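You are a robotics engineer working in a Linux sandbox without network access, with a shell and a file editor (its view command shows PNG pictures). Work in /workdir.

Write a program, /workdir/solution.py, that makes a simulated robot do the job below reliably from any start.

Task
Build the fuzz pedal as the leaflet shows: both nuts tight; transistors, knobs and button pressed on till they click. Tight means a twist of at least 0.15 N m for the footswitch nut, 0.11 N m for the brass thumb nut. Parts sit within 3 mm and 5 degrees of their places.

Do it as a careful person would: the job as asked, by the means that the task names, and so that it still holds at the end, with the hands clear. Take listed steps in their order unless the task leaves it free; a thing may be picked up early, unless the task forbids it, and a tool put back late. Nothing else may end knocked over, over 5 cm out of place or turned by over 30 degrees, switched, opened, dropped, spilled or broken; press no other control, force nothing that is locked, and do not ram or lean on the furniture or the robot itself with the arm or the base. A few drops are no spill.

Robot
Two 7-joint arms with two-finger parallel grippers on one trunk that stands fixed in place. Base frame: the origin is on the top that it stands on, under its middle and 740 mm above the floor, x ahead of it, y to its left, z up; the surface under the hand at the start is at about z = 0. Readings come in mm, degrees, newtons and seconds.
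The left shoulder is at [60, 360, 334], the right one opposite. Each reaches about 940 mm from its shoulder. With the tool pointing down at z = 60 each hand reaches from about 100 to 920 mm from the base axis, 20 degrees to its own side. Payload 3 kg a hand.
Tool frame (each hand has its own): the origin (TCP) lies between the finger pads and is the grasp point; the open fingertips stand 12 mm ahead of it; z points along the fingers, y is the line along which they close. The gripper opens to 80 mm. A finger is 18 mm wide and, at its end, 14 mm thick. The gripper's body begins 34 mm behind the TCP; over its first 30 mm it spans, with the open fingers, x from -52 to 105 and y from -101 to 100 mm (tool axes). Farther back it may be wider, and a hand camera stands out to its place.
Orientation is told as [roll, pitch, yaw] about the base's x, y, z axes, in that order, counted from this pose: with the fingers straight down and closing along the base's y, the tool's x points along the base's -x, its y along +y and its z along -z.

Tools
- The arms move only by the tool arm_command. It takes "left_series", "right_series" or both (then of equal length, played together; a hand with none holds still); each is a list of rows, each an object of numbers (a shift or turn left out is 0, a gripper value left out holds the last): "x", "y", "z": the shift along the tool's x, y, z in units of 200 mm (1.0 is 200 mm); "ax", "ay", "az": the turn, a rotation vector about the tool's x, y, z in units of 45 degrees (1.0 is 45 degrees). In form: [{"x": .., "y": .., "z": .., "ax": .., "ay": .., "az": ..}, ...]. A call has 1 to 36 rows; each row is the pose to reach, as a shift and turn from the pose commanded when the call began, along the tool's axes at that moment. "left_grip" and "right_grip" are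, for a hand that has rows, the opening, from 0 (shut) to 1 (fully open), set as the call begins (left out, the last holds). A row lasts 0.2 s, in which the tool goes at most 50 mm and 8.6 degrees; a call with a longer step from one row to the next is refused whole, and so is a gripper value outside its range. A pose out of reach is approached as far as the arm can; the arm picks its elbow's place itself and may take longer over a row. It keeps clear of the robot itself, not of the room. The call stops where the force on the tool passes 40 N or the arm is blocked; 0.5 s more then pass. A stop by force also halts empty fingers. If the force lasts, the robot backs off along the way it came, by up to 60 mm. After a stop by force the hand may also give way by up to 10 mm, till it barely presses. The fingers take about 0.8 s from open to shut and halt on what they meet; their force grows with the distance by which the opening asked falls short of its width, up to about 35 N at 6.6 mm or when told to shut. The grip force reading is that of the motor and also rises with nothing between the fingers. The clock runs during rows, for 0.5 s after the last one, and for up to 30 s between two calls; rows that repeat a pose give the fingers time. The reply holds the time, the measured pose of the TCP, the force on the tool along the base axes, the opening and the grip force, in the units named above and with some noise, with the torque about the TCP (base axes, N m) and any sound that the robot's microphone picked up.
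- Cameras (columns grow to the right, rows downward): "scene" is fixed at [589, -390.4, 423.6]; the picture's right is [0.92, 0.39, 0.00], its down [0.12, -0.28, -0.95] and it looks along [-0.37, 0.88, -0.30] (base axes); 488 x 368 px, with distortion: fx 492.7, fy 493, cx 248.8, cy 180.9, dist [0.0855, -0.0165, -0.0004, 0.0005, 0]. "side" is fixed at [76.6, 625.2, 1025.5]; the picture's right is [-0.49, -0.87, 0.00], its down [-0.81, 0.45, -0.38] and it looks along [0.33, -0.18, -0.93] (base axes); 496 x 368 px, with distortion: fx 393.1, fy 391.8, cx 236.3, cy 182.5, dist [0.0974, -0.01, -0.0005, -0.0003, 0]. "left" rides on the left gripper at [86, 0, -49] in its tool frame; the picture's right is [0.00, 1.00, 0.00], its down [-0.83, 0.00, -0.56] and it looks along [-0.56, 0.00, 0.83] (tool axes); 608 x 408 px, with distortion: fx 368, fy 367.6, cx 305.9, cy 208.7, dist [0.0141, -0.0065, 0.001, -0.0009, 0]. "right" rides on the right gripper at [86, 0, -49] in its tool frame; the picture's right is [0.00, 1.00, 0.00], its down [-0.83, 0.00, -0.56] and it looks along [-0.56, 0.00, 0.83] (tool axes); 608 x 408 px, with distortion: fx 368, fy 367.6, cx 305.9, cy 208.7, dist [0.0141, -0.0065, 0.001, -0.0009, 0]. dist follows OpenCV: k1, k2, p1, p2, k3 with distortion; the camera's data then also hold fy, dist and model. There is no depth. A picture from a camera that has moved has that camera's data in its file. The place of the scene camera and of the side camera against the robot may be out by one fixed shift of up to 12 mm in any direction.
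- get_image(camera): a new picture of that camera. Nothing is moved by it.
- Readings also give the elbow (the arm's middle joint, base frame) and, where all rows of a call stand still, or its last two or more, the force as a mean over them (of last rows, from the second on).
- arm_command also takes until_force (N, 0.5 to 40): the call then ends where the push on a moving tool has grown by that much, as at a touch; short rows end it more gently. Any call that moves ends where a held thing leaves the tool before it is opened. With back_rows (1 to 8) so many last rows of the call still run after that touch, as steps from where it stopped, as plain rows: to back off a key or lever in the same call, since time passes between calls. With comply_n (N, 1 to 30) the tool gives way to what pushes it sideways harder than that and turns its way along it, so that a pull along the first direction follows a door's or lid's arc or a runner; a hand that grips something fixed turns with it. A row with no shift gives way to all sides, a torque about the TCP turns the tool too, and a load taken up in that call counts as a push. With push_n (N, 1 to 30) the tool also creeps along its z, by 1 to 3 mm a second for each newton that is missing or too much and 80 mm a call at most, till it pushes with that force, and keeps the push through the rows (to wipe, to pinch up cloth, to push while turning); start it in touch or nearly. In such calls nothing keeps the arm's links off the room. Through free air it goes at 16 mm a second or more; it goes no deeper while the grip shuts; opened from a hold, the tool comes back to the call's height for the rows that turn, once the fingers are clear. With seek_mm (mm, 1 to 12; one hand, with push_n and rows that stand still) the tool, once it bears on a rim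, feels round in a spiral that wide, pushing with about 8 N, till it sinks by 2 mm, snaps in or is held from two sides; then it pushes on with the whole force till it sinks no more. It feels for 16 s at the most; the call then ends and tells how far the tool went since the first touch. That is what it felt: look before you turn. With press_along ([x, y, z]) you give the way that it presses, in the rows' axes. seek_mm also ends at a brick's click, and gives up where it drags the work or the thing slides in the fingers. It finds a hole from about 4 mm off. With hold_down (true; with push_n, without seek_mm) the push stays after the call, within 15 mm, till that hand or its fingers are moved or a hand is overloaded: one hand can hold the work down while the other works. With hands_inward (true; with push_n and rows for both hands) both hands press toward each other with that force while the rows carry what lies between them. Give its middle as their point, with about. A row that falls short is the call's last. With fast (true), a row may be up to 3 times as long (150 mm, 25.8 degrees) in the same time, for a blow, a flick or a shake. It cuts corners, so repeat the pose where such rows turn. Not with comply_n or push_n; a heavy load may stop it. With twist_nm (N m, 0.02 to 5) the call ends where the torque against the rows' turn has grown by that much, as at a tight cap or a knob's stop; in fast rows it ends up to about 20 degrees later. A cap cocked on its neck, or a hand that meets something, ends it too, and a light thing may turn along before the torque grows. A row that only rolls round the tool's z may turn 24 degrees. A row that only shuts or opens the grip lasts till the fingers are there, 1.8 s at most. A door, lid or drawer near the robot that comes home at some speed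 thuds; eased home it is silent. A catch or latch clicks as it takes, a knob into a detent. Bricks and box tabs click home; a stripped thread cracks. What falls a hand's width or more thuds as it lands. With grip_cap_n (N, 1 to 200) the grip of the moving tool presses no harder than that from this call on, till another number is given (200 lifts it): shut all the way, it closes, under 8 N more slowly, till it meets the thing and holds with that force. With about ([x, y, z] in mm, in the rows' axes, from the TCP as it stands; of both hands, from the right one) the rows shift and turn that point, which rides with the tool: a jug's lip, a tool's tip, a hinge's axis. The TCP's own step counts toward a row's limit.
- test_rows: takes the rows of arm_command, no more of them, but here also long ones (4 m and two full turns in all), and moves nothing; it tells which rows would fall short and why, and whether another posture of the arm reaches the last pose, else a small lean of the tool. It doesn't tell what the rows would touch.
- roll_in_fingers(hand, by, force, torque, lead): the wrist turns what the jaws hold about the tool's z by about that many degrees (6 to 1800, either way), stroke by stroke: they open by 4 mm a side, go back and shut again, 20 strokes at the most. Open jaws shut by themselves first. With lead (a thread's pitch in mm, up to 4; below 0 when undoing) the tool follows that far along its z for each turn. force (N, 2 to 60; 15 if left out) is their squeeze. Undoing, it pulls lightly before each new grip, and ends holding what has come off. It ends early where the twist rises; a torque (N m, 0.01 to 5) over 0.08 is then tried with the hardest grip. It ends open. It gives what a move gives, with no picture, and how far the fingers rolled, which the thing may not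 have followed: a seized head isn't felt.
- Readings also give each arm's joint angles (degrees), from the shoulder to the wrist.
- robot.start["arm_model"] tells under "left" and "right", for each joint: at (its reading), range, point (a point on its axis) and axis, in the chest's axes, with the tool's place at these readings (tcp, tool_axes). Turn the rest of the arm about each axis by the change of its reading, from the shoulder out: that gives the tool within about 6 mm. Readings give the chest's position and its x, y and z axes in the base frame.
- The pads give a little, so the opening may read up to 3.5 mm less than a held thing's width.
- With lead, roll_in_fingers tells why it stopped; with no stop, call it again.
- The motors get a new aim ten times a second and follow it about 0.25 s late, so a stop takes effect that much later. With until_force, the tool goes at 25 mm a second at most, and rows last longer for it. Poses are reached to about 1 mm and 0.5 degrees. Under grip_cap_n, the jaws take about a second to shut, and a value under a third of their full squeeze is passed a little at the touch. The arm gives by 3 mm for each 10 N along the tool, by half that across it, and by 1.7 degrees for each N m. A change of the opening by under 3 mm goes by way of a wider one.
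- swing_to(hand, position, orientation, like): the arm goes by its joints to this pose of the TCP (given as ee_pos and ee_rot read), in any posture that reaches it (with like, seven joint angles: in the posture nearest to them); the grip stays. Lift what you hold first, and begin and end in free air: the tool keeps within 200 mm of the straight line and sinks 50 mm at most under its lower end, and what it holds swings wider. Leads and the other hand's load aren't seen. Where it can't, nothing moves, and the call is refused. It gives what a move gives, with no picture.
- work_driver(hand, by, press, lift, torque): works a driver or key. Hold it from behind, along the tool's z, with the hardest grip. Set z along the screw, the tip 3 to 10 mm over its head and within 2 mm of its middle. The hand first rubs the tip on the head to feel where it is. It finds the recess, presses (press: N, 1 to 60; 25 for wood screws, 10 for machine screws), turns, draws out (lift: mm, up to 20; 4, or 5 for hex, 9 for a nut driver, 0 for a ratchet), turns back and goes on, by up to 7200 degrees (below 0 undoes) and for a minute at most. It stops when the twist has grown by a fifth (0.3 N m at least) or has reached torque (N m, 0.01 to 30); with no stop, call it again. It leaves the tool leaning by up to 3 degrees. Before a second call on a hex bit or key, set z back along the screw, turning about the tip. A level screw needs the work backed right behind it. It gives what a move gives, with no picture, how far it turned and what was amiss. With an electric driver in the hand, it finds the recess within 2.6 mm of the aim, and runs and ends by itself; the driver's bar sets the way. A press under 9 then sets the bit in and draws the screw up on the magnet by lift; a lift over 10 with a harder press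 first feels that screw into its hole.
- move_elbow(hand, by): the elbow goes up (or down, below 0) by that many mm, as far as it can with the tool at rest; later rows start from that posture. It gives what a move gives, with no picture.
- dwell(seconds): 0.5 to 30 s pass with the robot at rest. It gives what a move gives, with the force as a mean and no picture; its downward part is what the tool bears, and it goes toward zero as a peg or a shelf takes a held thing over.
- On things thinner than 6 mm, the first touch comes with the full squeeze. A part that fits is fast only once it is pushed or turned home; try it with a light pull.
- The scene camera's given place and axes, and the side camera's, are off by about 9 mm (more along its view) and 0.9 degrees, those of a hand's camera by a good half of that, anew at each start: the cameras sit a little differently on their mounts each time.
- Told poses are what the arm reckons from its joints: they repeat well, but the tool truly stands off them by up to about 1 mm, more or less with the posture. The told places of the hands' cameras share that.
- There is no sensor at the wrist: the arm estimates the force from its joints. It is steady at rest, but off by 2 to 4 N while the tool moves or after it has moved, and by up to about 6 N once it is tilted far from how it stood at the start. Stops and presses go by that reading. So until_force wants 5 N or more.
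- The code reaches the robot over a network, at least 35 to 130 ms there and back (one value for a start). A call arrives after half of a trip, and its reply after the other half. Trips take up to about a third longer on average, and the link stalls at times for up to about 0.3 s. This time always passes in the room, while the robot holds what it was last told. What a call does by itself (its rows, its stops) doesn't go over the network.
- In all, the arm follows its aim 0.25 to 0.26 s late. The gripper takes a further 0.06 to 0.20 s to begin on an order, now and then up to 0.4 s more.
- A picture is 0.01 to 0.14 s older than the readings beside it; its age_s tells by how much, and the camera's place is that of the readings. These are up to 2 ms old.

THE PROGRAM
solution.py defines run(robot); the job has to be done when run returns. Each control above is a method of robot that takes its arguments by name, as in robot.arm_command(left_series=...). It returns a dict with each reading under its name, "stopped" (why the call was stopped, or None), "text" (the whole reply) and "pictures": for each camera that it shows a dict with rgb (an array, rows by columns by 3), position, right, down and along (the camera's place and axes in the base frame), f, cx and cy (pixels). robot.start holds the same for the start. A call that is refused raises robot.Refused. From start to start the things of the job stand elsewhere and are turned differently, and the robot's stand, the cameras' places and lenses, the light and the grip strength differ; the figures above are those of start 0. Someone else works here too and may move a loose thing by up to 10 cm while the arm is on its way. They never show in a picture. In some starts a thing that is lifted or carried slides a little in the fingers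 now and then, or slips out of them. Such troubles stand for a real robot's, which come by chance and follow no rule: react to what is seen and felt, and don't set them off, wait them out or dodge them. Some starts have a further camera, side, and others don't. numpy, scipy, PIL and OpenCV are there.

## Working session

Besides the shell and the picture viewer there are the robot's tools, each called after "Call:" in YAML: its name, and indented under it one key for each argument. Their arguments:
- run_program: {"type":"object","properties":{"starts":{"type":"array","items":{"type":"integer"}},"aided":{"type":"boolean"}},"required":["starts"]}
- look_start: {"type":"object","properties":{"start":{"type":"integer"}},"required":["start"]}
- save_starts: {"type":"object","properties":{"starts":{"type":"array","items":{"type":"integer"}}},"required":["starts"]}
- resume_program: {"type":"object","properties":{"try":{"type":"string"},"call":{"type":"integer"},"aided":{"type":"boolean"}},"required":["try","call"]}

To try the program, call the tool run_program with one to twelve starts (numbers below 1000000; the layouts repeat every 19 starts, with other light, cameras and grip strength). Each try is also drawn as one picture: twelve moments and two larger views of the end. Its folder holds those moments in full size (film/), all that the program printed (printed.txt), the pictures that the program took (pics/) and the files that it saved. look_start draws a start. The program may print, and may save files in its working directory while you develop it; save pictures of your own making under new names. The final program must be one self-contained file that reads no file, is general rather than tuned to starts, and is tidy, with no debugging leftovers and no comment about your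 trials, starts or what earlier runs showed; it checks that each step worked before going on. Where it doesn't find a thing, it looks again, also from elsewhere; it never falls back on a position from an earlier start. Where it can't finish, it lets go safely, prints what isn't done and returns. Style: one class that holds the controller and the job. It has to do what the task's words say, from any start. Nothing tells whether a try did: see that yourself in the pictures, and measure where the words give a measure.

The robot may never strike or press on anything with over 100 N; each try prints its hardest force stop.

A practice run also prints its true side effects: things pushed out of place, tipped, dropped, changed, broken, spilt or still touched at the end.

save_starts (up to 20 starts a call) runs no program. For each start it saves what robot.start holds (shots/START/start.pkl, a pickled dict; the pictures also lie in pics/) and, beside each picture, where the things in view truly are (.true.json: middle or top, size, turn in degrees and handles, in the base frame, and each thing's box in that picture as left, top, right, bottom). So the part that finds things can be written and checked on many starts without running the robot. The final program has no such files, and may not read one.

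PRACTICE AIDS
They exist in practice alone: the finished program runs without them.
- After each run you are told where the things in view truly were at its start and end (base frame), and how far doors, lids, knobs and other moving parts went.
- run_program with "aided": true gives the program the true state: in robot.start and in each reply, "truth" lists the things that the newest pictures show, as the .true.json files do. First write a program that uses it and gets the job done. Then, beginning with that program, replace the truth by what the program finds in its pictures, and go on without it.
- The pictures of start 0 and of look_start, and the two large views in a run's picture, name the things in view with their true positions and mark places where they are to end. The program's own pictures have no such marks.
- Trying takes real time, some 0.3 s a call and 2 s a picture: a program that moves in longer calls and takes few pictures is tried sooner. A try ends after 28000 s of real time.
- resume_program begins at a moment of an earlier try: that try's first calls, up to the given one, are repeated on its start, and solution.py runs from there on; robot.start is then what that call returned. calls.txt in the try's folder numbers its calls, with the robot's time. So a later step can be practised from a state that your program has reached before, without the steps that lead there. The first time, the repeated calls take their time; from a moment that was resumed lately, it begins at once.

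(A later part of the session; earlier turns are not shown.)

```bash
cd /workdir; for d in runs/063_*; do echo "== $d"; grep SETBACK $d/trace.txt | cut -c1-110; done; for s in 166 169; do grep -v "swing ended" runs/063_start$s/trace.txt | cut -c1-150 | head -32; done
```

```text
== runs/063_start152
[142s #62 p22] SETBACK the base slipped out of the fingers
[245s #114 p38] SETBACK the board slipped out of the fingers
== runs/063_start158
[131s #80 p31] SETBACK the board has slid in the fingers
[148s #93 p34] SETBACK the board slipped out of the fingers
[316s #231 p81] SETBACK the footswitch has slid in the fingers
[687s #477 p131] SETBACK the cover is not where it was
== runs/063_start161
[148s #72 p30] SETBACK the base is not where it was
[412s #265 p94] SETBACK the footswitch has slid in the fingers
[421s #270 p94] SETBACK the footswitch could not be put down
[441s #285 p94] SETBACK the footswitch could not be put down
[462s #300 p94] SETBACK the footswitch could not be put down
== runs/063_start162
[168s #93 p37] SETBACK the battery has slid in the fingers
== runs/063_start163
[355s #248 p78] SETBACK the footswitch has slid in the fingers
== runs/063_start164
[289s #203 p69] SETBACK the cover is not where it was
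[910s #603 p164] SETBACK the footswitch nut is not where it was
[950s #625 p170] SETBACK the footswitch nut is not where it was
[976s #640 p174] SETBACK the footswitch nut is not where it was
[1000s #654 p178] SETBACK the footswitch nut is not where it was
[1023s #668 p182] SETBACK the footswitch nut is not where it was
[1048s #683 p186] SETBACK the footswitch nut is not where it was
[1073s #698 p190] SETBACK the footswitch nut is not where it was
== runs/063_start165
== runs/063_start166
[263s #159 p67] SETBACK the board is nowhere to be seen
[431s #265 p111] SETBACK the board is nowhere to be seen
[580s #366 p152] SETBACK the board is nowhere to be seen
[757s #471 p196] SETBACK the board is nowhere to be seen
[891s #565 p237] SETBACK the board is nowhere to be seen
[1052s #671 p280] SETBACK the board is nowhere to be seen
[1212s #775 p320] SETBACK the board is nowhere to be seen
== runs/063_start167
[194s #115 p33] SETBACK the battery did not go in
[320s #211 p61] SETBACK the spacer is not where it was
== runs/063_start168
[177s #89 p34] SETBACK the battery is not where it was
[1418s #876 p217] SETBACK the fingers did not close on the footswitch nut
[1456s #895 p223] SETBACK the footswitch nut slipped out of the fingers
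[1547s #941 p242] SETBACK the fingers did not close on the footswitch nut
[1560s #951 p246] SETBACK the footswitch nut is not where it was
[1738s #1049 p284] SETBACK the cover is not where it was
[1740s #1050 p284] SETBACK the footswitch nut slipped out of the fingers
[2066s #1260 p337] SETBACK the knob is not where it was
== runs/063_start169
[244s #135 p57] SETBACK the board is nowhere to be seen
[353s #204 p89] SETBACK the board is nowhere to be seen
[452s #271 p121] SETBACK the board is nowhere to be seen
[541s #335 p153] SETBACK the board is nowhere to be seen
[657s #409 p187] SETBACK the board is nowhere to be seen
[763s #483 p220] SETBACK the board is nowhere to be seen
[871s #551 p251] SETBACK the board is nowhere to be seen
== runs/063_start170
[266s #161 p48] SETBACK the transistor slipped out of the fingers
[471s #318 p90] SETBACK the fingers met something on the way to the cover
[484s #325 p92] SETBACK the fingers met something on the way to the cover
[500s #333 p94] SETBACK the fingers met something on the way to the cover
[1386s #884 p210] SETBACK the knob slipped out of the fingers
[11s #9 p1] room 555.00 [532. 173.   0.] 1.12
[66s #46 p16] survey 15 ['l', 'l', 'l', 'l', 'l', 'l', 'l', 'r', 'r', 'r', 'r', 'r', 'l', 'l', 'r'] [  6  11  46 136  97  88  62  62  39  16   1]
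[66s #46 p16] found cover 0.75 [338.02 365.51   0.  ] 64.89 1
[66s #46 p16] found base 0.70 [364.35 171.36   0.  ] 8.59 1
[66s #46 p16] found board 0.41 [170.63  60.48   0.  ] -58.89 1
[97s #62 p24] calibrated right base 8 0.80 [ 2.64 -0.67 -4.42 -0.29  0.05  0.51]
[127s #80 p32] calibrated left base 8 0.76 [1.34 2.98 5.16 0.76 0.14 0.65]
[127s #80 p32] room 549.00 [526. 171.   0.] 3.34
[127s #80 p32] found cover 0.78 [335.61 367.39   0.  ] 64.22 1
[127s #80 p32] found base 0.72 [361.38 170.48   0.  ] 8.10 1
[127s #80 p32] found battery 0.84 [346.74  40.1    0.  ] -178.11 1
[127s #80 p32] found footswitch 0.58 [469.61 -93.56   0.  ] 95.85 1
[127s #80 p32] found transistor 0.91 [186.42 200.9    0.  ] 0.00 1
[127s #80 p32] found spacer 0.89 [141.65 212.42   0.  ] 0.00 1
[127s #80 p32] found spacer 0.85 [305.64  91.66   0.  ] -0.00 1
[127s #80 p32] found transistor 0.85 [257.05 241.27   0.  ] 0.00 1
[127s #80 p32] found thumb nut 0.75 [566.52 449.27   0.  ] -0.00 1
[127s #80 p32] found button 0.74 [496.78 228.55   0.  ] -0.01 1
[127s #80 p32] found knob 0.72 [193.49 445.76   0.  ] -0.08 1
[127s #80 p32] found footswitch nut 0.69 [457.84 383.73   0.  ] -0.00 1
[127s #80 p32] found knob 0.67 [177.73  81.09   0.  ] -0.13 1
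[127s #80 p32] found guitar knob 0.64 [ 301.16 -134.51    0.  ] 0.01 1
[127s #80 p32] found guitar knob 0.61 [ 236.25 -135.4     0.  ] 0.01 1
[127s #80 p32] found guitar knob 0.57 [ 366.12 -134.75    0.  ] 0.07 1
[127s #80 p32] found guitar switch tip 0.49 [ 435.59 -135.49    0.  ] 0.01 1
[127s #80 p32] ==== STEP battery
[179s #102 p43] survey 11 ['l', 'l', 'l', 'l', 'l', 'l', 'l', 'l', 'l', 'l', 'l'] [  6  11 108 161 161  83  13]
[198s #120 p52] swing refused it found no way there; nothing moved left [43.3, -40.0, -38.2, -161.7, -22.8, 99.3, -33.0] [-22.9, -45.6, -60.6, -156.4,
[200s #121 p52] swing refused it found no way there; nothing moved left [8.1, -41.6, -47.5, -159.3, -28.5, 112.3, 16.7] [-22.9, -45.6, -60.6, -156.4, 
[202s #122 p52] swing refused it found no way there; nothing moved left [-5.2, -45.3, -56.1, -157.5, -35.0, 116.6, 44.9] [-22.9, -45.6, -60.6, -156.4,
[203s #123 p52] swing refused it found no way there; nothing moved left [-17.1, -42.7, -55.7, -157.5, -32.8, 122.3, 53.9] [-22.9, -45.6, -60.6, -156.4
[217s #131 p55] survey 12 ['l', 'l', 'l', 'l', 'l', 'l', 'l', 'l', 'l', 'l', 'l', 'r'] [ 10  14  98 160 118  97  44   2]
[10s #7 p1] room 654.00 [476. 272.  -1.] 0.83
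[65s #39 p15] survey 14 ['l', 'l', 'l', 'l', 'l', 'l', 'l', 'l', 'l', 'l', 'l', 'l', 'r', 'r'] [ 12  12  38 116 151 131  13  17]
[65s #39 p15] found board 0.42 [149.04 554.66   0.  ] -143.99 1
[65s #39 p15] found base 0.41 [292.54 238.75   0.  ] 9.47 1
[93s #53 p22] calibrated right base 7 0.82 [ 1.76 -4.15  4.71 -0.26 -0.06 -0.16]
[93s #53 p22] room 492.00 [398. -86.  -3.] 0.16
[93s #53 p22] found battery 0.65 [111.24 216.35   0.  ] 168.58 1
[93s #53 p22] found transistor 0.70 [157.63 294.39   0.  ] -0.00 1
[93s #53 p22] found transistor 0.60 [156.3  116.45   0.  ] -0.00 1
[93s #53 p22] found thumb nut 0.55 [377.25 436.49   0.  ] -0.00 1
[93s #53 p22] found spacer 0.52 [418.17 243.99   0.  ] 0.00 1
[93s #53 p22] found button 0.47 [441.94 436.52   0.  ] -0.00 1
[93s #53 p22] found spacer 0.46 [317.38  70.26   0.  ] 0.00 1
[93s #53 p22] found guitar switch tip 0.46 [390.96 -39.55   0.  ] -0.02 1
[93s #53 p22] found knob 0.42 [253.28 469.3    0.  ] -0.03 1
[93s #53 p22] found guitar knob 0.42 [250.49 -34.63   0.  ] 0.11 1
[93s #53 p22] ==== STEP battery
[148s #81 p34] survey 12 ['r', 'r', 'r', 'r', 'r', 'r', 'r', 'r', 'r', 'r', 'r', 'r'] [  0   6  58  90 108  66  30  31  49]
[148s #81 p34] found cover 0.84 [291.51 356.49   0.  ] 4.74 1
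[148s #81 p34] found base 0.71 [289.18 241.89   0.  ] 8.67 1
[148s #81 p34] found footswitch 0.59 [410.26 361.97   0.  ] 37.77 1
[148s #81 p34] found guitar knob 0.78 [185.69 -34.84   0.  ] 0.17 1
[148s #81 p34] found footswitch nut 0.73 [161.62 410.6    0.  ] 0.00 1
[148s #81 p34] found guitar knob 0.68 [316.74 -34.99   0.  ] -0.00 1
[202s #108 p46] survey 12 ['r', 'r', 'r', 'r', 'r', 'r', 'r', 'r', 'r', 'r', 'r', 'r'] [  0   8  39  74 104 106  76  28   3]
[244s #135 p57] survey 11 ['r', 'r', 'r', 'r', 'r', 'r', 'r', 'r', 'r', 'r', 'r'] [  0   8  28 131 150  96  21   4]
[244s #135 p57] SETBACK the board is nowhere to be seen
[276s #155 p67] survey 10 ['r', 'r', 'r', 'r', 'r', 'r', 'r', 'r', 'r', 'r'] [  0   3  60 101 161  76  34   3]
[314s #180 p79] survey 12 ['r', 'r', 'r', 'r', 'r', 'r', 'r', 'r', 'r', 'r', 'r', 'r'] [  1   9  27 104 100 110  64  23]
[353s #204 p89] survey 10 ['r', 'r', 'r', 'r', 'r', 'r', 'r', 'r', 'r', 'r'] [  2  12  62 148 112  69  33]
[353s #204 p89] SETBACK the board is nowhere to be seen
[380s #223 p98] survey 9 ['r', 'r', 'r', 'r', 'r', 'r', 'r', 'r', 'r'] [  0   8 111 168 125  19   7]
```

```bash
cd /workdir && wc -l src/*.py && cat src/00_head.py src/10_init.py
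```

```text
   246 src/00_head.py
    25 src/10_init.py
   380 src/20_arm.py
   228 src/30_see.py
   332 src/40_find.py
   429 src/50_handle.py
   356 src/60_job.py
  1996 total
"""Build the fuzz pedal as its leaflet shows.

Lengths are in mm, poses are 4 x 4 matrices in the base frame. A part's frame has its origin under
its middle, z up and x towards the end of the pedal that carries the tall stud.
"""
import heapq
from itertools import islice
from types import SimpleNamespace

import cv2
import numpy as np
from scipy.spatial.transform import Rotation


def box(x, y, length, width, low, high):
    return ('box', x, y, length / 2, width / 2, low, high)


def cylinder(x, y, diameter, low, high, top_diameter=None):
    return ('cylinder', x, y, diameter / 2, (top_diameter or diameter) / 2, low, high)


def rim(x, y, diameter, height):
    return ('rim', x, y, diameter / 2, diameter / 2, height, height)


def frame(x=0.0, y=0.0, z=0.0, yaw=0.0, pitch=0.0, roll=0.0):
    pose = np.eye(4)
    pose[:3, :3] = Rotation.from_euler('xyz', [roll, pitch, yaw], degrees=True).as_matrix()
    pose[:3, 3] = x, y, z
    return pose


def nudge(vector):
    """The pose made of a shift and a rotation vector in degrees."""
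    pose = np.eye(4)
    pose[:3, :3] = cv2.Rodrigues(np.radians(np.array(vector[3:], float)))[0]
    pose[:3, 3] = vector[:3]
    return pose


def offset(start, end):
    """Shift and rotation vector (degrees) from one pose to another, along the first one's axes."""
    change = inverse(start) @ end
    return np.r_[change[:3, 3], Rotation.from_matrix(change[:3, :3]).as_rotvec(degrees=True)]


def carry(pose, points):
    moved = points @ np.swapaxes(pose[..., :3, :3], -1, -2)
    return moved + (pose[:3, 3] if pose.ndim == 2 else pose[:, None, :3, 3])


def above(pose, rise):
    """The tool pose drawn back along the fingers till it is so much higher."""
    pose = np.array(pose)
    pose[..., :3, 3] += pose[..., :3, 2] * rise / np.minimum(pose[..., 2:3, 2], -0.5)
    return pose


def turned(pose, axis, angle):
    """The pose turned about an upright axis through a point."""
    return frame(*axis, angle) @ frame(*-axis) @ pose


def heading(pose):
    return np.degrees(np.arctan2(pose[1, 0], pose[0, 0]))


def length(vectors):
    return np.sqrt((np.asarray(vectors) ** 2).sum(-1))


def solid(*gaps):
    """Signed distance from a box, given the distances from its faces."""
    gaps = np.array(gaps)
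    return np.sqrt((np.maximum(gaps, 0) ** 2).sum(0)) + np.minimum(gaps.max(0), 0)


def attitude(pose):
    """1 for a part that stands, 0 for one that lies on its side, -1 for one that stands on its head."""
    return int(round(pose[2, 2]))


def resting(kind, up):
    """A part's pose in some attitude, from the point under its middle; one that lies has its top towards x."""
    _, _, _, radius, _, _, height = SHAPES[kind][0]
    dome = 2 * (kind == 'button')
    return {1: np.eye(4), 0: frame(-height / 2, 0, radius, pitch=90), -1: frame(z=height + dome, roll=180)}[up]


def among(thing, things):
    return any(thing is other for other in things)


inverse = np.linalg.inv
BOTH = (1, -1)
HANDS = ('left', 'right')
FIXED = (0, 0, 0, 0, 0, 0)
DOWN = np.diag([-1.0, 1.0, -1.0, 1.0])

# The arm's links as (offset along x, twist about x, offset along z), and balls that cover each link.
LINKS = [(0, 0, 0), (0, -90, 0), (0, 90, 316), (82.5, 90, 0), (-82.5, -90, 384), (0, 90, 0), (88, 90, 0)]
WRIST_TO_TCP = 207
BALLS = np.array(
    [(0, 0, y, z, r) for y, z, r in ((-75, 0, 60), (-30, -50, 60), (0, -120, 60), (0, -180, 60))]
    + [(1, 0, y, z, r) for y, z, r in ((0, 75, 60), (-55, 35, 60), (-120, 0, 60), (-175, 0, 60))]
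    + [(2, 0, 0, -85, 58), (2, 45, 30, -40, 56), (2, 82, 58, 0, 58)]
    + [(3, 0, 0, 56, 58), (3, -45, 45, 30, 56), (3, -82, 95, 0, 60)]
    + [(4, 0, 0, -220, 60), (4, 0, 45, -170, 50), (4, 0, 82, -120, 36), (4, 0, 92, -65, 40), (4, 0, 75, 0, 56)]
    + [(5, 0, 0, 5, 54), (5, 85, 32, 0, 52), (5, 88, -15, 0, 48), (6, 0, 0, 75, 48)]
    + [(7, 0, y, z, r) for y in (-74, -38, 0, 38, 74) for z, r in ((-62, 30), (-95, 33))]
    + [(7, 0, 64, -122, 30), (7, 0, -64, -122, 30), (7, -28, 0, -62, 30), (7, -28, 0, -92, 30)]
    + [(7, 93, 0, -72, 25), (7, 50, 0, -100, 20), (7, 0, 0, -8, 20)], float)
HAND_CORNERS = np.array([(-52, y, z) for y in (-22, 0, 22) for z in (-46, -100)] + [(93.5, 0, -48), (112, 0, -80)]
                        + [(x, y, -38) for x in (-28, 28) for y in range(-100, 101, 25)])
# Points of the hand, and how far the robot keeps each from the axis of an arm's column.
KEEP_OFF = np.array([(x, y * side, z, r) for side in BOTH for x, y, z, r in (
    (0, 78, -49, 122), (-2, 82, -96, 118), (106, 9, -70, 103), (-47, 14, -49, 103), (9, 0, -126, 154), (0, 15, 0, 85))])
OUTER_BALLS = slice(18, None)
INNER_BALLS = slice(0, 9)
PARKED = np.radians([0, -30, 0, -105, 0, 90, 0])

SHAPES = {
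    'base': [box(0, 0, 180, 64, 2.5, 6), box(-62, 0, 27.8, 27.8, 6, 24.7), box(-62, 0, 21.6, 21.6, 24.7, 24.7),
             cylinder(-14, 0, 6, 6, 43), cylinder(70, 0, 6, 6, 55.8)]
    + [cylinder(x, 20 * side, 5, 6, 26) for x in (-4, 64) for side in BOTH]
    + [box(30 + 26.6 * end, 0, 2.8, 33.6, 6, 13.7) for end in BOTH]
    + [box(30 + 20.1 * end, 15.4 * side, 15.8, 2.8, 6, 13.7) for end in BOTH for side in BOTH],
    'battery': [box(0, 0, 48.5, 26.5, 0, 17.5)],
    'board': [box(0, 0, 103, 46, 0, 1.65), rim(-41.5, 0, 7.8, 1.65), rim(42.5, 0, 7.8, 1.65)]
    + [piece for side in BOTH for piece in (
        cylinder(-17.5, 13.5 * side, 16, 1.65, 6.1), rim(-17.5, 13.5 * side, 10.45, 6.1),
        cylinder(10.5, 14.5 * side, 15.8, 1.65, 18.15), cylinder(10.5, 14.5 * side, 6, 18.15, 34.8))],
    'transistor': [cylinder(0, 0, 9.5, 0, 14.3)],
    'spacer': [cylinder(0, 0, 13, 0, 16.4), rim(0, 0, 7, 16.4), rim(0, 0, 7, -0.1)],
    'footswitch': [box(0, 0, 19.6, 19.6, 0, 27), cylinder(0, 0, 11.2, 27, 40), cylinder(0, 0, 7.7, 40, 49)],
    'cover': [box(0, 0, 172, 56, 0, 43), rim(-62, 0, 13.4, 43), rim(70, 0, 7.5, 43),
              rim(38, 14.5, 8.75, 43), rim(38, -14.5, 8.75, 43)],
    'thumb nut': [cylinder(0, 0, 15.6, 0, 10), rim(0, 0, 6.7, 10), rim(0, 0, 6.7, -0.1)],
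    'footswitch nut': [cylinder(0, 0, 23.2, 0, 8.4), rim(0, 0, 12.6, 8.4), rim(0, 0, 12.6, -0.1)],
    'knob': [cylinder(0, 0, 17, 0, 14.5, 15), rim(0, 0, 11.3, 14.6), rim(0, 0, 6.8, -0.1)],
    'button': [cylinder(0, 0, 22, 0, 10), rim(0, 0, 8.5, -0.1)],
    'guitar knob': [cylinder(0, 0, 23.5, 0, 15, 22), rim(0, 0, 17.2, 15.5)],
    'guitar switch tip': [cylinder(0, 0, 12, 0, 17.2, 6.4)],
}
# The colours of each kind of thing and where they show; the first one is where the search for it starts.
PAINT = {
    'cover': [('yellow', rim(-42, 0, 8, 43)), ('yellow', box(0, 0, 164, 49, 43, 43)), ('plain', box(0, 0, 220, 104, 22, 22))],
    'base': [('dark', rim(-62, 0, 8, 18)), ('dark', box(-62, 0, 24.5, 24.5, 24, 24)), ('dark', box(3.4, 0, 0.1, 30, 12, 12)),
             ('dark', box(56.6, 0, 0.1, 30, 12, 12)), ('not dark', box(-62, 0, 46, 54, 6, 6))],
    'board': [('green', rim(32, 0, 4, 1)), ('green', box(0, 0, 97, 40, 1, 1)), ('plain', box(0, 0, 115, 58, 0, 0)),
              ('light', rim(-17.5, 13.5, 13.2, 6)), ('light', rim(-17.5, -13.5, 13.2, 6))],
    'battery': [('green', rim(16, 0, 4, 17.5)), ('green', box(0, 0, 42, 22, 17.5, 17.5))],
    'footswitch': [('blue', rim(0, 0, 16, 14)), ('blue', box(0, 0, 17, 17, 26, 26))],
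    'transistor': [('red', rim(0, 0, 4, 12))],
    'thumb nut': [('yellow', rim(0, 0, 12, 9))],
    'spacer': [('light', rim(0, 0, 10, 16.7))],
    'knob': [('light', rim(0, 0, 13.5, 14))],
    'footswitch nut': [('odd', rim(0, 0, 19, 9)), ('plain', rim(0, 0, 19, 9))],
    'button': [('dark', rim(0, 0, 17, 9)), ('dark', rim(0, 0, 7, 11))],
    'guitar knob': [('dark', rim(0, 0, 21.5, 12))],
    'guitar switch tip': [('light', rim(0, 0, 4, 14))],
}
# Further colours that show when a thing stands alone on the table.
PAINT_ALONE = {
    'cover': [('dark', rim(-62, 0, 3, 43))],
    'base': [('plain', box(30, 0, 24, 14, 6, 6))],
    'board': [],
    'battery': [('plain', box(0, 0, 68, 46, 9, 9))],
    'footswitch': [('plain', rim(0, 0, 50, 14))],
    'transistor': [('plain', rim(0, 0, 24, 8))],
    'thumb nut': [('plain', rim(0, 0, 28, 5))],
    'spacer': [('not light', rim(0, 0, 2, 16.7)), ('not light', rim(0, 0, 24, 14))],
    'knob': [('not light', rim(0, 0, 28, 10)), ('not dark', rim(0, 0, 4, 14.7))],
    'footswitch nut': [('not light', rim(0, 0, 4, 9)), ('not odd', rim(0, 0, 42, 4))],
    'button': [('not dark', rim(0, 0, 38, 5))],
    'guitar knob': [('not dark', rim(0, 0, 9, 15)), ('not dark', rim(0, 0, 42, 7))],
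    'guitar switch tip': [('not light', rim(0, 0, 20, 10))],
}
# Points that are white on the battery's label, and green when it lies the other way round.
LABEL = np.array([(x, y, 17.5) for x, y in ((-5.5, 5), (2.5, 8), (2.5, 2.3), (-1, 2.2), (-2.7, -5), (2, -6.7))])
ANY_TURN = tuple(range(0, 360, 15))
SYMMETRY = {'base': (0,), 'battery': (0,), 'board': (0,), 'cover': (0,), 'footswitch': (0, 90, 180, 270)}
SEARCH_TURNS = {**dict.fromkeys(SYMMETRY, (-6, -3, 0, 3, 6)), 'footswitch': range(-42, 45, 7)}
# How a part is held: where (x, y), how far the fingertips stay over its foot, its width there, and the hand's turns.
HOLDS = {
    'base': [(-14, 0, 30, 6, ANY_TURN[::2])],
    'battery': [(0, 0, 4, 26.5, (0, 180))],
    'board': [(10.5, 0, 5, 44.8, (0, 180))],
    'transistor': [(0, 0, 6.5, 9.6, (0,))],
    'spacer': [(0, 0, 5, 13, (0,))],
    'footswitch': [(0, 0, 10, 19.8, (0,))],
    'cover': [(-34, 0, 20, 56, (0,)), (34, 0, 20, 56, (180,))],
    'thumb nut': [(0, 0, 2.5, 16, (0,))],
    'footswitch nut': [(0, 0, 2.5, 24, (0,))],
    'knob': [(0, 0, 3, 16.5, (0,))],
    'button': [(0, 0, 2.5, 22, (0,))],
}
# Further holds that serve to fetch a part from a tight corner, but not to fit it.
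SPARE_HOLDS = {
    'base': [(-62, 0, 10, 27.8, (0, 90, 180, 270)), (70, 0, 40, 6, ANY_TURN[::2])],
    'battery': [(0, 0, 4, 48, (90, 270)), (14, 0, 4, 26.5, (0, 180)), (-14, 0, 4, 26.5, (0, 180))],
    'board': [(10.5, 14.5 * side, 20, 6, ANY_TURN[::2]) for side in BOTH],
    'transistor': [(0, 0, 2, 9.6, (0,))],
    'spacer': [(0, 0, 2, 13, (0,))],
    'footswitch': [(0, 0, 28, 11.8, (0, 22, 45, 68))],
    'cover': [(x, 0, 20, 56, (0, 180)) for x in (0, 54, -54, 74, -74)],
}
# Leans of the hand, each with how far the part then stands ahead of the grasp point.
LEANS = [(0, 0), (-18, 0), (20, 0), (-34, 0), (40, 0), (-34, 4), (55, 4), (-34, 7), (55, 7), (58, 7), (55, 9)]
# Leans of the hand for taking a part that lies on its side and for standing it up; it rights itself by the rest.
TUMBLES = [(-34, 45), (45, -34)]
PECKS = [(0, 0), (1, 0), (-1, 0), (0, 1), (0, -1), (1.4, 1), (-1.4, -1), (1.4, -1), (-1.4, 1), (2.2, 0), (-2.2, 0)]
CALIBRATION_VIEWS = [(0, 0, (-70, -20, 200)), (0, 0, (70, -20, 200)), (60, 30, (0, 0, 200)), (120, 0, (0, -55, 170)),
                     (180, 25, (-70, -20, 210)), (180, 25, (70, -20, 210)), (240, 0, (0, 25, 220)), (300, 30, (0, -45, 190))]
HOVER = 72
ATTEMPTS = 30
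REPEATS = 7
WALL_GAP = 12
WORK_WIDTH = 720
GUITAR_HEIGHT = 36
RAKE = 75
LARGE = ('cover', 'board', 'base')
BLIND_HOLES = ('knob', 'button')
# The leaflet's steps: part, what it goes on, its seat there, how far over the seat it is still clear, and the way.
STEPS = [SimpleNamespace(kind=kind, host=host, seat=frame(*seat), entry=entry, way=way) for kind, host, seat, entry, way in (
    ('battery', 'base', (30, 0, 6), 8, 'lay'),
    ('board', 'base', (27.5, 0, 26), 31, 'lay'),
    ('transistor', 'board', (-17.5, 13.5, 1.65), 4.5, 'press'),
    ('transistor', 'board', (-17.5, -13.5, 1.65), 4.5, 'press'),
    ('spacer', 'base', (-14, 0, 27.65), 16.5, 'lay'),
    ('spacer', 'base', (70, 0, 27.65), 29.5, 'lay'),
    ('footswitch', 'base', (-62, 0, 18), 7, 'lay'),
    ('cover', 'base', (0, 0, 6), 62, 'lay'),
    ('thumb nut', 'cover', (70, 0, 43), 8, 'screw'),
    ('footswitch nut', 'cover', (-62, 0, 43), 20, 'screw'),
    ('knob', 'cover', (38, 14.5, 45), 11, 'press'),
    ('knob', 'cover', (38, -14.5, 45), 11, 'press'),
    ('button', 'cover', (-62, 0, 54), 9, 'press'))]
TIGHT = {'thumb nut': 0.11, 'footswitch nut': 0.15}
NUT_HEIGHT = {'thumb nut': 11.0, 'footswitch nut': 9.0}
THREAD_PITCH = 1.0
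THREAD_LENGTH = 5.5
TIGHTENING_STROKES = 42
TWIST_ERROR = 0.25
STRANGERS = ['guitar knob'] * 3 + ['guitar switch tip']
LEAFLET_LEAN = np.radians(27)
TRAVEL_FLOOR = 74


class PedalBuilder:
    """Controls both arms, finds the parts with the hand cameras and builds the pedal."""

    def __init__(self, robot):
        self.robot = robot
        self.wall = 530.0
        self.leaflet = frame(450, 600)
        self.things = [SimpleNamespace(kind=kind, pose=None, seat=None, near=None, misfits=0)
                       for kind in ['base'] + [step.kind for step in STEPS] + STRANGERS]
        self.things[0].seat = np.eye(4)
        self.random, self.whim = np.random.default_rng(1), 0.0
        self.known_edges, self.fittings, self.reserved = {}, [], []
        self.todo, self.resumed = list(STEPS), None
        self.arms = [self.make_arm(hand) for hand in HANDS]

    def log(self, *words):
        print(*words)

    def trace(self, *words):
        pass
```

```bash
cd /workdir && cat src/40_find.py
```

```text
    # ---------------------------------------------------------------- finding

    def colours(self, view, points):
        """The picture's colours at the points, and which of the points are in it."""
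        pixels = self.project(view, points.reshape(-1, 3))
        ahead = carry(inverse(view.tool @ view.arm.camera), points.reshape(-1, 3))[:, 2] > 20
        inside = self.framed(view, pixels, 1) & ahead
        columns, rows = np.round(pixels * inside[:, None]).astype(int).T
        return view.rgb[rows, columns].reshape(points.shape), inside.reshape(points.shape[:-1])

    def step_between(self, views, one, other, measure, full):
        """For each row of points, how much of it shows a step in a measure of colour from one side to the other."""
        total = 0
        for view in views:
            (first, seen), (second, seen_too) = self.colours(view, one), self.colours(view, other)
            total += (np.clip((measure(second) - measure(first)) / full, -1, 1) * seen * seen_too).mean(-1)
        return total

    def find_room(self, views):
        """Find the blue wall beside the table and the leaflet that stands on it."""
        def blueness(rgb):
            return (rgb[..., 2] - rgb[..., 0]) / (rgb.sum(-1) + 30)

        def brightness(rgb):
            return np.log(rgb.sum(-1) + 20)

        ends = np.arange(480.0, 1100, 1.5)
        edge = np.stack(np.broadcast_arrays(np.arange(150.0, 620, 10), ends[:, None], 0), -1)
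        steps = sum(self.step_between(views, edge - (0, gap, 0), edge + (0, gap, 0), blueness, 0.08) for gap in (2.5, 8, 30))
        self.wall = ends[steps.argmax()] + WALL_GAP

        def outline(inset):
            slope = np.array([np.sin(LEAFLET_LEAN), 0, np.cos(LEAFLET_LEAN)])
            return np.array([slope * inset + (0, across, 0) for across in np.linspace(-200, 200, 30)]
                            + [slope * up + (0, side * (210 - inset), 0) for side in BOTH for up in np.linspace(10, 280, 15)])

        best = (530, self.wall - 420, 0)
        for spans, pitch, inset in (((120, 200, 6), (8, 8, 3), 7), ((12, 16, 3), (2, 2, 1), 3)):
            axes = [np.arange(middle - span, middle + span + 0.1, step) for middle, span, step in zip(best, spans, pitch)]
            tries = np.stack(np.meshgrid(*axes), -1).reshape(-1, 3)
            poses = np.array([frame(yaw=yaw) for yaw in axes[2]])[np.searchsorted(axes[2], tries[:, 2])]
            poses[:, :2, 3] = tries[:, :2]
            steps = self.step_between(views, carry(poses, outline(-inset)), carry(poses, outline(inset)), brightness, 0.3)
            best = tries[steps.argmax()]
        self.leaflet = frame(best[0] - 3, best[1], 0, best[2])
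        self.trace('room', self.wall, best, steps.max())

    def look_round(self):
        """Raise the hands over all that stands on the table, then look for the wall and the leaflet."""
        left = self.arms[0]
        for arm in self.arms:
            self.move(arm, frame(z=max(0, 400 - arm.pose[2, 3])) @ arm.aim)
            if arm.pose[0, 3] > 560:
                self.move(arm, frame(560 - arm.pose[0, 3]) @ arm.aim)
        self.wall = max(self.wall, left.pose[1, 3] + 115)
        views = []
        for yaw in (0, 90):
            poses = [frame(x, y, z, yaw + turn) @ DOWN for x in (330, 380) for y in (250, 300) for z in (400, 440)
                     for turn in (-10, 0, 10)]
            if self.go(left, poses) is not None:
                views.append(self.look(left))
        self.find_room(views)
        return views

    @staticmethod
    def camera_pose(picture):
        pose = frame(*picture['position'])
        pose[:3, :3] = Rotation.from_matrix(np.c_[picture['right'], picture['down'], picture['along']]).as_matrix()
        return pose

    def open_to(self, eye, spots):
        """Which spots on the table are not behind an arm's column, the mast or the leaflet."""
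        rays = spots[:, None] + np.array([0.02, 0.06, 0.12, 0.2, 0.3, 0.45, 0.6, 0.8])[:, None] * (eye - spots)[:, None]
        gaps = [length(rays[..., :2] - arm.shoulder[:2]) - 70 for arm in self.arms]
        return np.min(gaps + [self.room_gap(rays)], (0, 2)) > 0

    def table_spots(self, middle=None, radius=np.inf):
        """Spots of the table where parts may lie; one lost near a given point may also lie among the guitar's."""
        width = WORK_WIDTH if middle is None else WORK_WIDTH + 110
        spots = np.array([(x, y, 8.0) for x in np.arange(20, self.leaflet[0, 3] + 80, 25)
                          for y in np.arange(self.wall - 30, self.wall - width, -25)])
        near = True if middle is None else length(spots[:, :2] - middle[:2]) < radius
        return spots[(self.room_gap(spots) > 8) & near]

    def survey(self, spots, turn=0):
        """Take pictures till nearly all of the spots have been seen from two sides."""
        cells = np.unique(np.round(spots[:, :2] / 120), axis=0) * 120
        choices = []
        for arm in self.arms:
            poses = [self.aimed(arm, np.r_[cell, 0], (0, -45, 310), yaw + turn, lean)
                     for cell in cells for yaw in range(0, 360, 45) for lean in (8, 26)]
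            view = self.blank(arm)
            for cost, number, posture in self.options(arm, poses, margin=25):
                view.tool = poses[number]
                eye = (view.tool @ arm.camera)[:3, 3]
                pixels = self.project(view, spots)
                seen = self.framed(view, pixels * (1, 1.2), 22) & (length(spots - eye) < 1.5 * eye[2])
                seen[seen] = self.open_to(eye, spots[seen])
                sides = (eye - spots) / length(eye - spots)[:, None]
                choices.append(SimpleNamespace(arm=arm, posture=posture, cost=cost, seen=seen, sides=sides))
        taken, views = [], []
        while choices and len(views) < 16:
            def gain(choice):
                known = sum(old.seen * np.clip(length(old.sides - choice.sides) / 0.5, 0.2, 0.55) for old in taken) + 0 * choice.seen
                worth = (choice.seen * np.where(known == 0, 2, known < 0.6)).sum()
                return worth / (4 + 0.5 * choice.cost + length(choice.posture - choice.arm.q) + 2 * self.idle(choice.arm)) * (worth > 7)
            gains = [gain(choice) for choice in choices]
            if max(gains) == 0:
                break
            choice = choices.pop(int(np.argmax(gains)))
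            if self.travel(choice.arm, choice.posture):
                taken.append(choice)
                views.append(self.look(choice.arm))
        self.trace('survey', len(views), [t.arm.name[0] for t in taken], np.bincount(sum(t.seen for t in taken)))
        return views

    @staticmethod
    def tints(view):
        """For each colour, how surely (0 to 255) each pixel has it, judged against the grey of the table."""
        if view.tints is None:
            rgb = view.rgb + 4
            small = cv2.resize(view.rgb, None, fx=0.25, fy=0.25, interpolation=cv2.INTER_AREA).astype(np.uint8)
            around = cv2.resize(cv2.medianBlur(small, 21), rgb.shape[1::-1]).astype(np.float32) + 4
            cast = np.median(rgb[::8, ::8] / rgb[::8, ::8].mean(2, keepdims=True), (0, 1))
            red, green, blue = np.moveaxis(np.log(rgb / cast), -1, 0)
            ratio = np.log(rgb / around)
            level = ratio.mean(2)

            def ramp(values, low, high):
                return np.clip((values - low) / (high - low), 0, 1)

            tints = {'red': ramp(red - green, 0.25, 0.5) * ramp(green - blue, 0.45, 0.25),
                     'yellow': ramp(green - blue, 0.3, 0.6) * ramp(red - green, -0.05, 0.08),
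                     'green': ramp(green - red, 0.12, 0.3) * ramp(green - blue, 0, 0.1),
                     'blue': ramp(blue - red, 0.3, 0.6) * ramp(blue - green, 0.1, 0.25),
                     'dark': ramp(level, -0.15, -0.5), 'light': ramp(level, 0.05, 0.25),
                     'odd': ramp(np.abs(level) + 2 * np.ptp(ratio, axis=2), 0.1, 0.35)}
            tints['light'] *= 1 - tints['yellow']
            tints.update({'not ' + name: 1 - values for name, values in tints.items()})
            tints['plain'] = 1 - np.max([tints[name] for name in ('red', 'yellow', 'green', 'blue')], 0)
            view.tints = {name: (255 * values).astype(np.uint8) for name, values in tints.items()}
        return view.tints

    def tinted(self, view, colour, points):
        pixels = self.project(view, points)
        inside = self.framed(view, pixels, 1)
        columns, rows = np.moveaxis(np.round(pixels).astype(int) * inside[..., None], -1, 0)
        return np.where(inside, self.tints(view)[colour][rows, columns] / 255, 0.5)

    def painted(self, view, way, poses, least=0.0):
        """How well the picture has the colours of a thing that rests in some way at each of the poses."""
        scores, grounds = np.ones(len(poses)), poses @ inverse(way.rest)
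        for colour, patch in way.paint:
            points, live = self.edges([patch], max(patch[3] / 4, 4))[:, :3], scores > least
            scores[live] *= 0.1 + 0.9 * self.tinted(view, colour, carry(grounds[live], points)).mean(-1)
        return scores

    def ways_to_rest(self, thing, spots):
        """How a thing may rest near the spots: on which points, in which attitude, and what colours it then shows."""
        kind, level = thing.kind, np.eye(4)
        table, paint = spots * (1, 1, 0), PAINT[kind]
        if thing.seat is not None and any(other.seat is not None for other in self.things[1:]):
            ways = [(table + (0, 0, thing.seat[2, 3]), level, paint)]
        else:
            ways = [(table, level, paint + PAINT_ALONE[kind])]
        if thing.near is not None and kind not in LARGE:
            tops = [carry(other.pose, np.array([(x, y, top) for x in np.arange(12 - a, a, 20) for y in np.arange(12 - b, b, 20)]))
                    for other in self.known() if other.kind in LARGE and length(other.pose[:3, 3] - spots).min() < 60
                    for _, _, _, a, b, _, top in SHAPES[other.kind][:1]]
            ways += [(points, level, paint) for points in tops]
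            if kind in BLIND_HOLES:
                ways.append((table, resting(kind, -1), paint + PAINT_ALONE[kind][:1]))
            if kind != 'battery':
                rest, colour = resting(kind, 0), paint[0][0]
                long, wide, middle = -2 * rest[0, 3], 2 * rest[2, 3], rest[2, 3]
                paint = [(colour, rim(0, 0, 3, middle)), (colour, box(0, 0, long - 4, wide - 5, middle, middle))]
                ways += [(table, rest, paint + [('not ' + colour, box(0, 0, long + 14, wide + 14, middle, middle))])]
                ways += [(points, rest, paint) for points in tops]
        return [SimpleNamespace(kind=kind, points=points, rest=rest, paint=paint) for points, rest, paint in ways]

    def proposals(self, view, way):
        """The poses at which the picture looks most like a thing that rests in some way, with their scores."""
        colour, (_, x, y, radius, _, z, _) = way.paint[0]
        turns = range(0, 360 // len(SYMMETRY[way.kind]), 6) if way.kind in SYMMETRY else (0,)
        turns = turns if attitude(way.rest) else range(0, 180, 15)
        steps = np.arange(-12, 12.1, 4 if way.kind in SYMMETRY else 2)
        spots = way.points + (0, 0, 8)
        shown = self.in_sight(view, spots) & self.open_to((view.tool @ view.arm.camera)[:3, 3], spots)
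        points = (way.points[shown, None] + [(u, v, 0) for u in steps for v in steps]).reshape(-1, 3)
        for u, v in ((radius, 0), (0, radius)):
            points = points[self.tinted(view, colour, points[:, None] + [(u, v, z), (-u, -v, z)]).max(1, initial=0) > 0.55]
        points = points[::len(points) * len(turns) // 30000 + 1]
        poses = np.tile([frame(yaw=turn) @ frame(-x, -y) @ way.rest for turn in turns], (len(points), 1, 1))
        poses[:, :3, 3] += np.repeat(points, len(turns), 0)
        scores, found = self.painted(view, way, poses, 0.2), []
        while len(found) < (3 if way.kind in SYMMETRY else 6) and scores.max(initial=0) > 0.2:
            found.append((scores.max(), poses[scores.argmax()]))
            scores[length(poses[:, :3, 3] - found[-1][1][:3, 3]) < 16] = 0
        return found

    @staticmethod
    def search_turns(thing):
        return SEARCH_TURNS.get(thing.kind, (0,)) if attitude(thing.pose) else range(-15, 16, 5)

    def judge(self, way, pose, views):
        """Fit a thing near the pose in each view that shows it; gives it with a score, from 0 to 1, for its likeness."""
        thing, results, label = SimpleNamespace(kind=way.kind, pose=pose, score=0.0), [], 0.0
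        middle = carry(pose, np.array([[0, 0, 8.0]]))
        for view in views:
            eye = (view.tool @ view.arm.camera)[:3, 3]
            if not (self.framed(view, self.project(view, middle), 14)[0] and self.in_sight(view, middle + (0, 0, 4))[0]
                    and self.open_to(eye, middle)[0]):
                continue
            thing.pose = pose
            self.search(view, thing, 6 if view.arm.calibrated else 14, self.search_turns(thing))
            share, count = self.fit([thing], [view], self.sliding(thing, 3, 0 if view.arm.calibrated else 8, 3), reaches=(3, 1.5, 1.5))
            paint = self.painted(view, way, thing.pose[None])[0]
            results.append((share * np.sqrt(paint), (count + 1) / length(eye - middle[0]) ** 2, thing.pose))
            if thing.kind == 'battery':
                reds = self.colours(view, carry(thing.pose, np.array([LABEL, LABEL * (-1, -1, 1)])))[0][..., 0].sum(1)
                label += share * (reds[0] - reds[1]) / (reds.sum() + 1)
        if results:
            scores, weights, poses = map(np.array, zip(*results))
            best = poses[np.argmax(scores ** 3 * weights)]
            thing.pose = frame(z=pose[2, 3] - best[2, 3]) @ best @ frame(yaw=180 * (label < 0))
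            thing.score = np.average(scores, weights=weights * scores + 1e-12) * len(scores) / (len(scores) + 0.3)
            if view.arm.calibrated:
                thing.score /= 1 + (np.average(length(poses[:, :2, 3] - best[:2, 3]), weights=weights * scores + 1e-12) / 7) ** 2
        return thing

    def overlaps(self, thing):
        """Whether a known thing at the same level takes up the place of this one."""
        def ground(one):
            return one.pose @ inverse(resting(one.kind, attitude(one.pose)))

        for other in self.known(thing):
            for one, two in ((thing, other), (other, thing)):
                form, _, _, a, b, _, _ = SHAPES[one.kind][0]
                x, y, z = np.abs((inverse(ground(one)) @ ground(two))[:3, 3])
                if z < 1 + 4 * (one.kind not in LARGE and two.kind not in LARGE) and (
                        solid(x - a, y - b) < 4 if form == 'box' else np.hypot(x, y) < a + 4):
                    return True
        return False

    def sightings(self, thing, views, spots):
        """The things like this one that the views may show near the spots or, if it was lost, in a seat."""
        found = []
        for way in self.ways_to_rest(thing, spots):
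            tried, most = [], 10 if len(way.points) > 30 and attitude(way.rest) else 4
            for _, pose in sorted((each for view in views for each in self.proposals(view, way)), key=lambda each: -each[0]):
                ground = pose @ inverse(way.rest)
                if len(tried) < most and not self.overlaps(SimpleNamespace(kind=way.kind, pose=pose)) and all(
                        length(offset(ground, old) * (1, 1, 1, 0, 0, 0.5 * abs(pose[2, 2]))) > 9 for old in tried):
                    tried.append(ground)
            turns = range(0, 360, 360 if attitude(way.rest) else 30)
            found += [self.judge(way, ground @ frame(yaw=turn) @ way.rest, views) for ground in tried for turn in turns]
        step = self.todo[0]
        if thing.near is not None and thing.kind == step.kind and self.host(step).pose is not None:
            way = SimpleNamespace(kind=thing.kind, rest=np.eye(4), paint=PAINT[thing.kind])
            found += [self.judge(way, self.host(step).pose @ step.seat @ frame(z=z), views)
                      for z in {'lay': (0,), 'press': (1, 4), 'screw': (1, 4, 7)}[step.way]]
        return found

    def agreement(self, thing, pose, views):
        """How well the edges of all that is built together with a thing fit the views, with the thing at the pose."""
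        self.put(thing, pose)
        return sum(self.match(view, part, part.pose, np.zeros((1, 3)), 0)[0]
                   for view in views for part in self.known() if part.seat is not None)

    def detect(self, things, views, spots):
        """Give a pose to those of the things that the views show near the spots."""
        for kinds in (LARGE, ('battery', 'footswitch'), PAINT.keys() - SYMMETRY.keys()):
            wanted = {thing.kind: thing for thing in things if thing.kind in kinds and thing.pose is None}
            candidates = [each for thing in wanted.values() for each in self.sightings(thing, views, spots)]
            for candidate in sorted(candidates, key=lambda candidate: -candidate.score):
                thing = next((thing for thing in things if thing.kind == candidate.kind and thing.pose is None), None)
                if thing and candidate.score > 0.4 and not self.overlaps(candidate):
                    poses = [candidate.pose @ frame(yaw=turn) for turn in (0, 180)[:1 + (thing.kind == 'cover' and thing.seat is not None)]]
                    self.put(thing, max(poses, key=lambda pose: self.agreement(thing, pose, views)) if poses[1:] else poses[0])
                    self.trace('found', candidate.kind, candidate.score, thing.pose[:3, 3], heading(thing.pose), attitude(thing.pose))
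            self.candidates = getattr(self, 'candidates', []) + candidates

    def known(self, but=None):
        """The things whose places are known and that are in no hand."""
        return [thing for thing in self.things if thing.pose is not None and thing is not but
                and not among(thing, [arm.load for arm in self.arms])]

    def put(self, thing, pose):
        """Note a thing's place, and that of all that is built together with it."""
        thing.pose = pose
        if thing.seat is not None:
            for other in self.things:
                if other.seat is not None:
                    other.pose = pose @ inverse(thing.seat) @ other.seat

    def lose(self, thing, near=None):
        """Forget where a thing is, with all that is built together with it."""
        near = thing.pose[:3, 3] if near is None else near
        for other in self.things:
            if other is thing or other.seat is not None and thing.seat is not None:
                other.pose, other.near, other.misfits = None, near, 0

    def missing(self):
        """The parts to look for: the lost loose ones, and the topmost large one of a lost pedal."""
        lost = [thing for thing in self.things if thing.pose is None and thing.kind in HOLDS]
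        built = [thing for kind in LARGE for thing in lost if thing.kind == kind and thing.seat is not None]
        return built[:1] + [thing for thing in lost if thing.seat is None]

    def find_all(self):
        """Look the whole table over, and calibrate the cameras on a large part."""
        views = self.look_round()
        spots = self.table_spots()
        close = self.survey(spots)
        self.detect([thing for thing in self.things if thing.kind in LARGE], close, spots)
        for arm in sorted(self.arms, key=lambda arm: arm is not close[-1].arm):
            if any(view.arm is arm for view in close):
                self.calibrate(arm)
        self.find_room([view for view in views + close if view.arm.calibrated] or views)
        for thing in self.things:
            thing.pose = None
        self.detect(self.things, close, spots)

    def find_missing(self):
        """Look for lost parts, first round where they were and then all over the table."""
        for radius, turn in ((135, 0), (np.inf, 15), (np.inf, 30)):
            if self.missing():
                spots = np.unique(np.vstack([self.table_spots(thing.near, radius) for thing in self.missing()]), axis=0)
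                views = self.survey(spots, turn)
                self.detect(self.missing() + [thing for thing in self.things if thing.kind not in HOLDS], views, spots)
        if self.missing():
            raise RuntimeError(f'the {self.missing()[0].kind} is nowhere to be seen')
```

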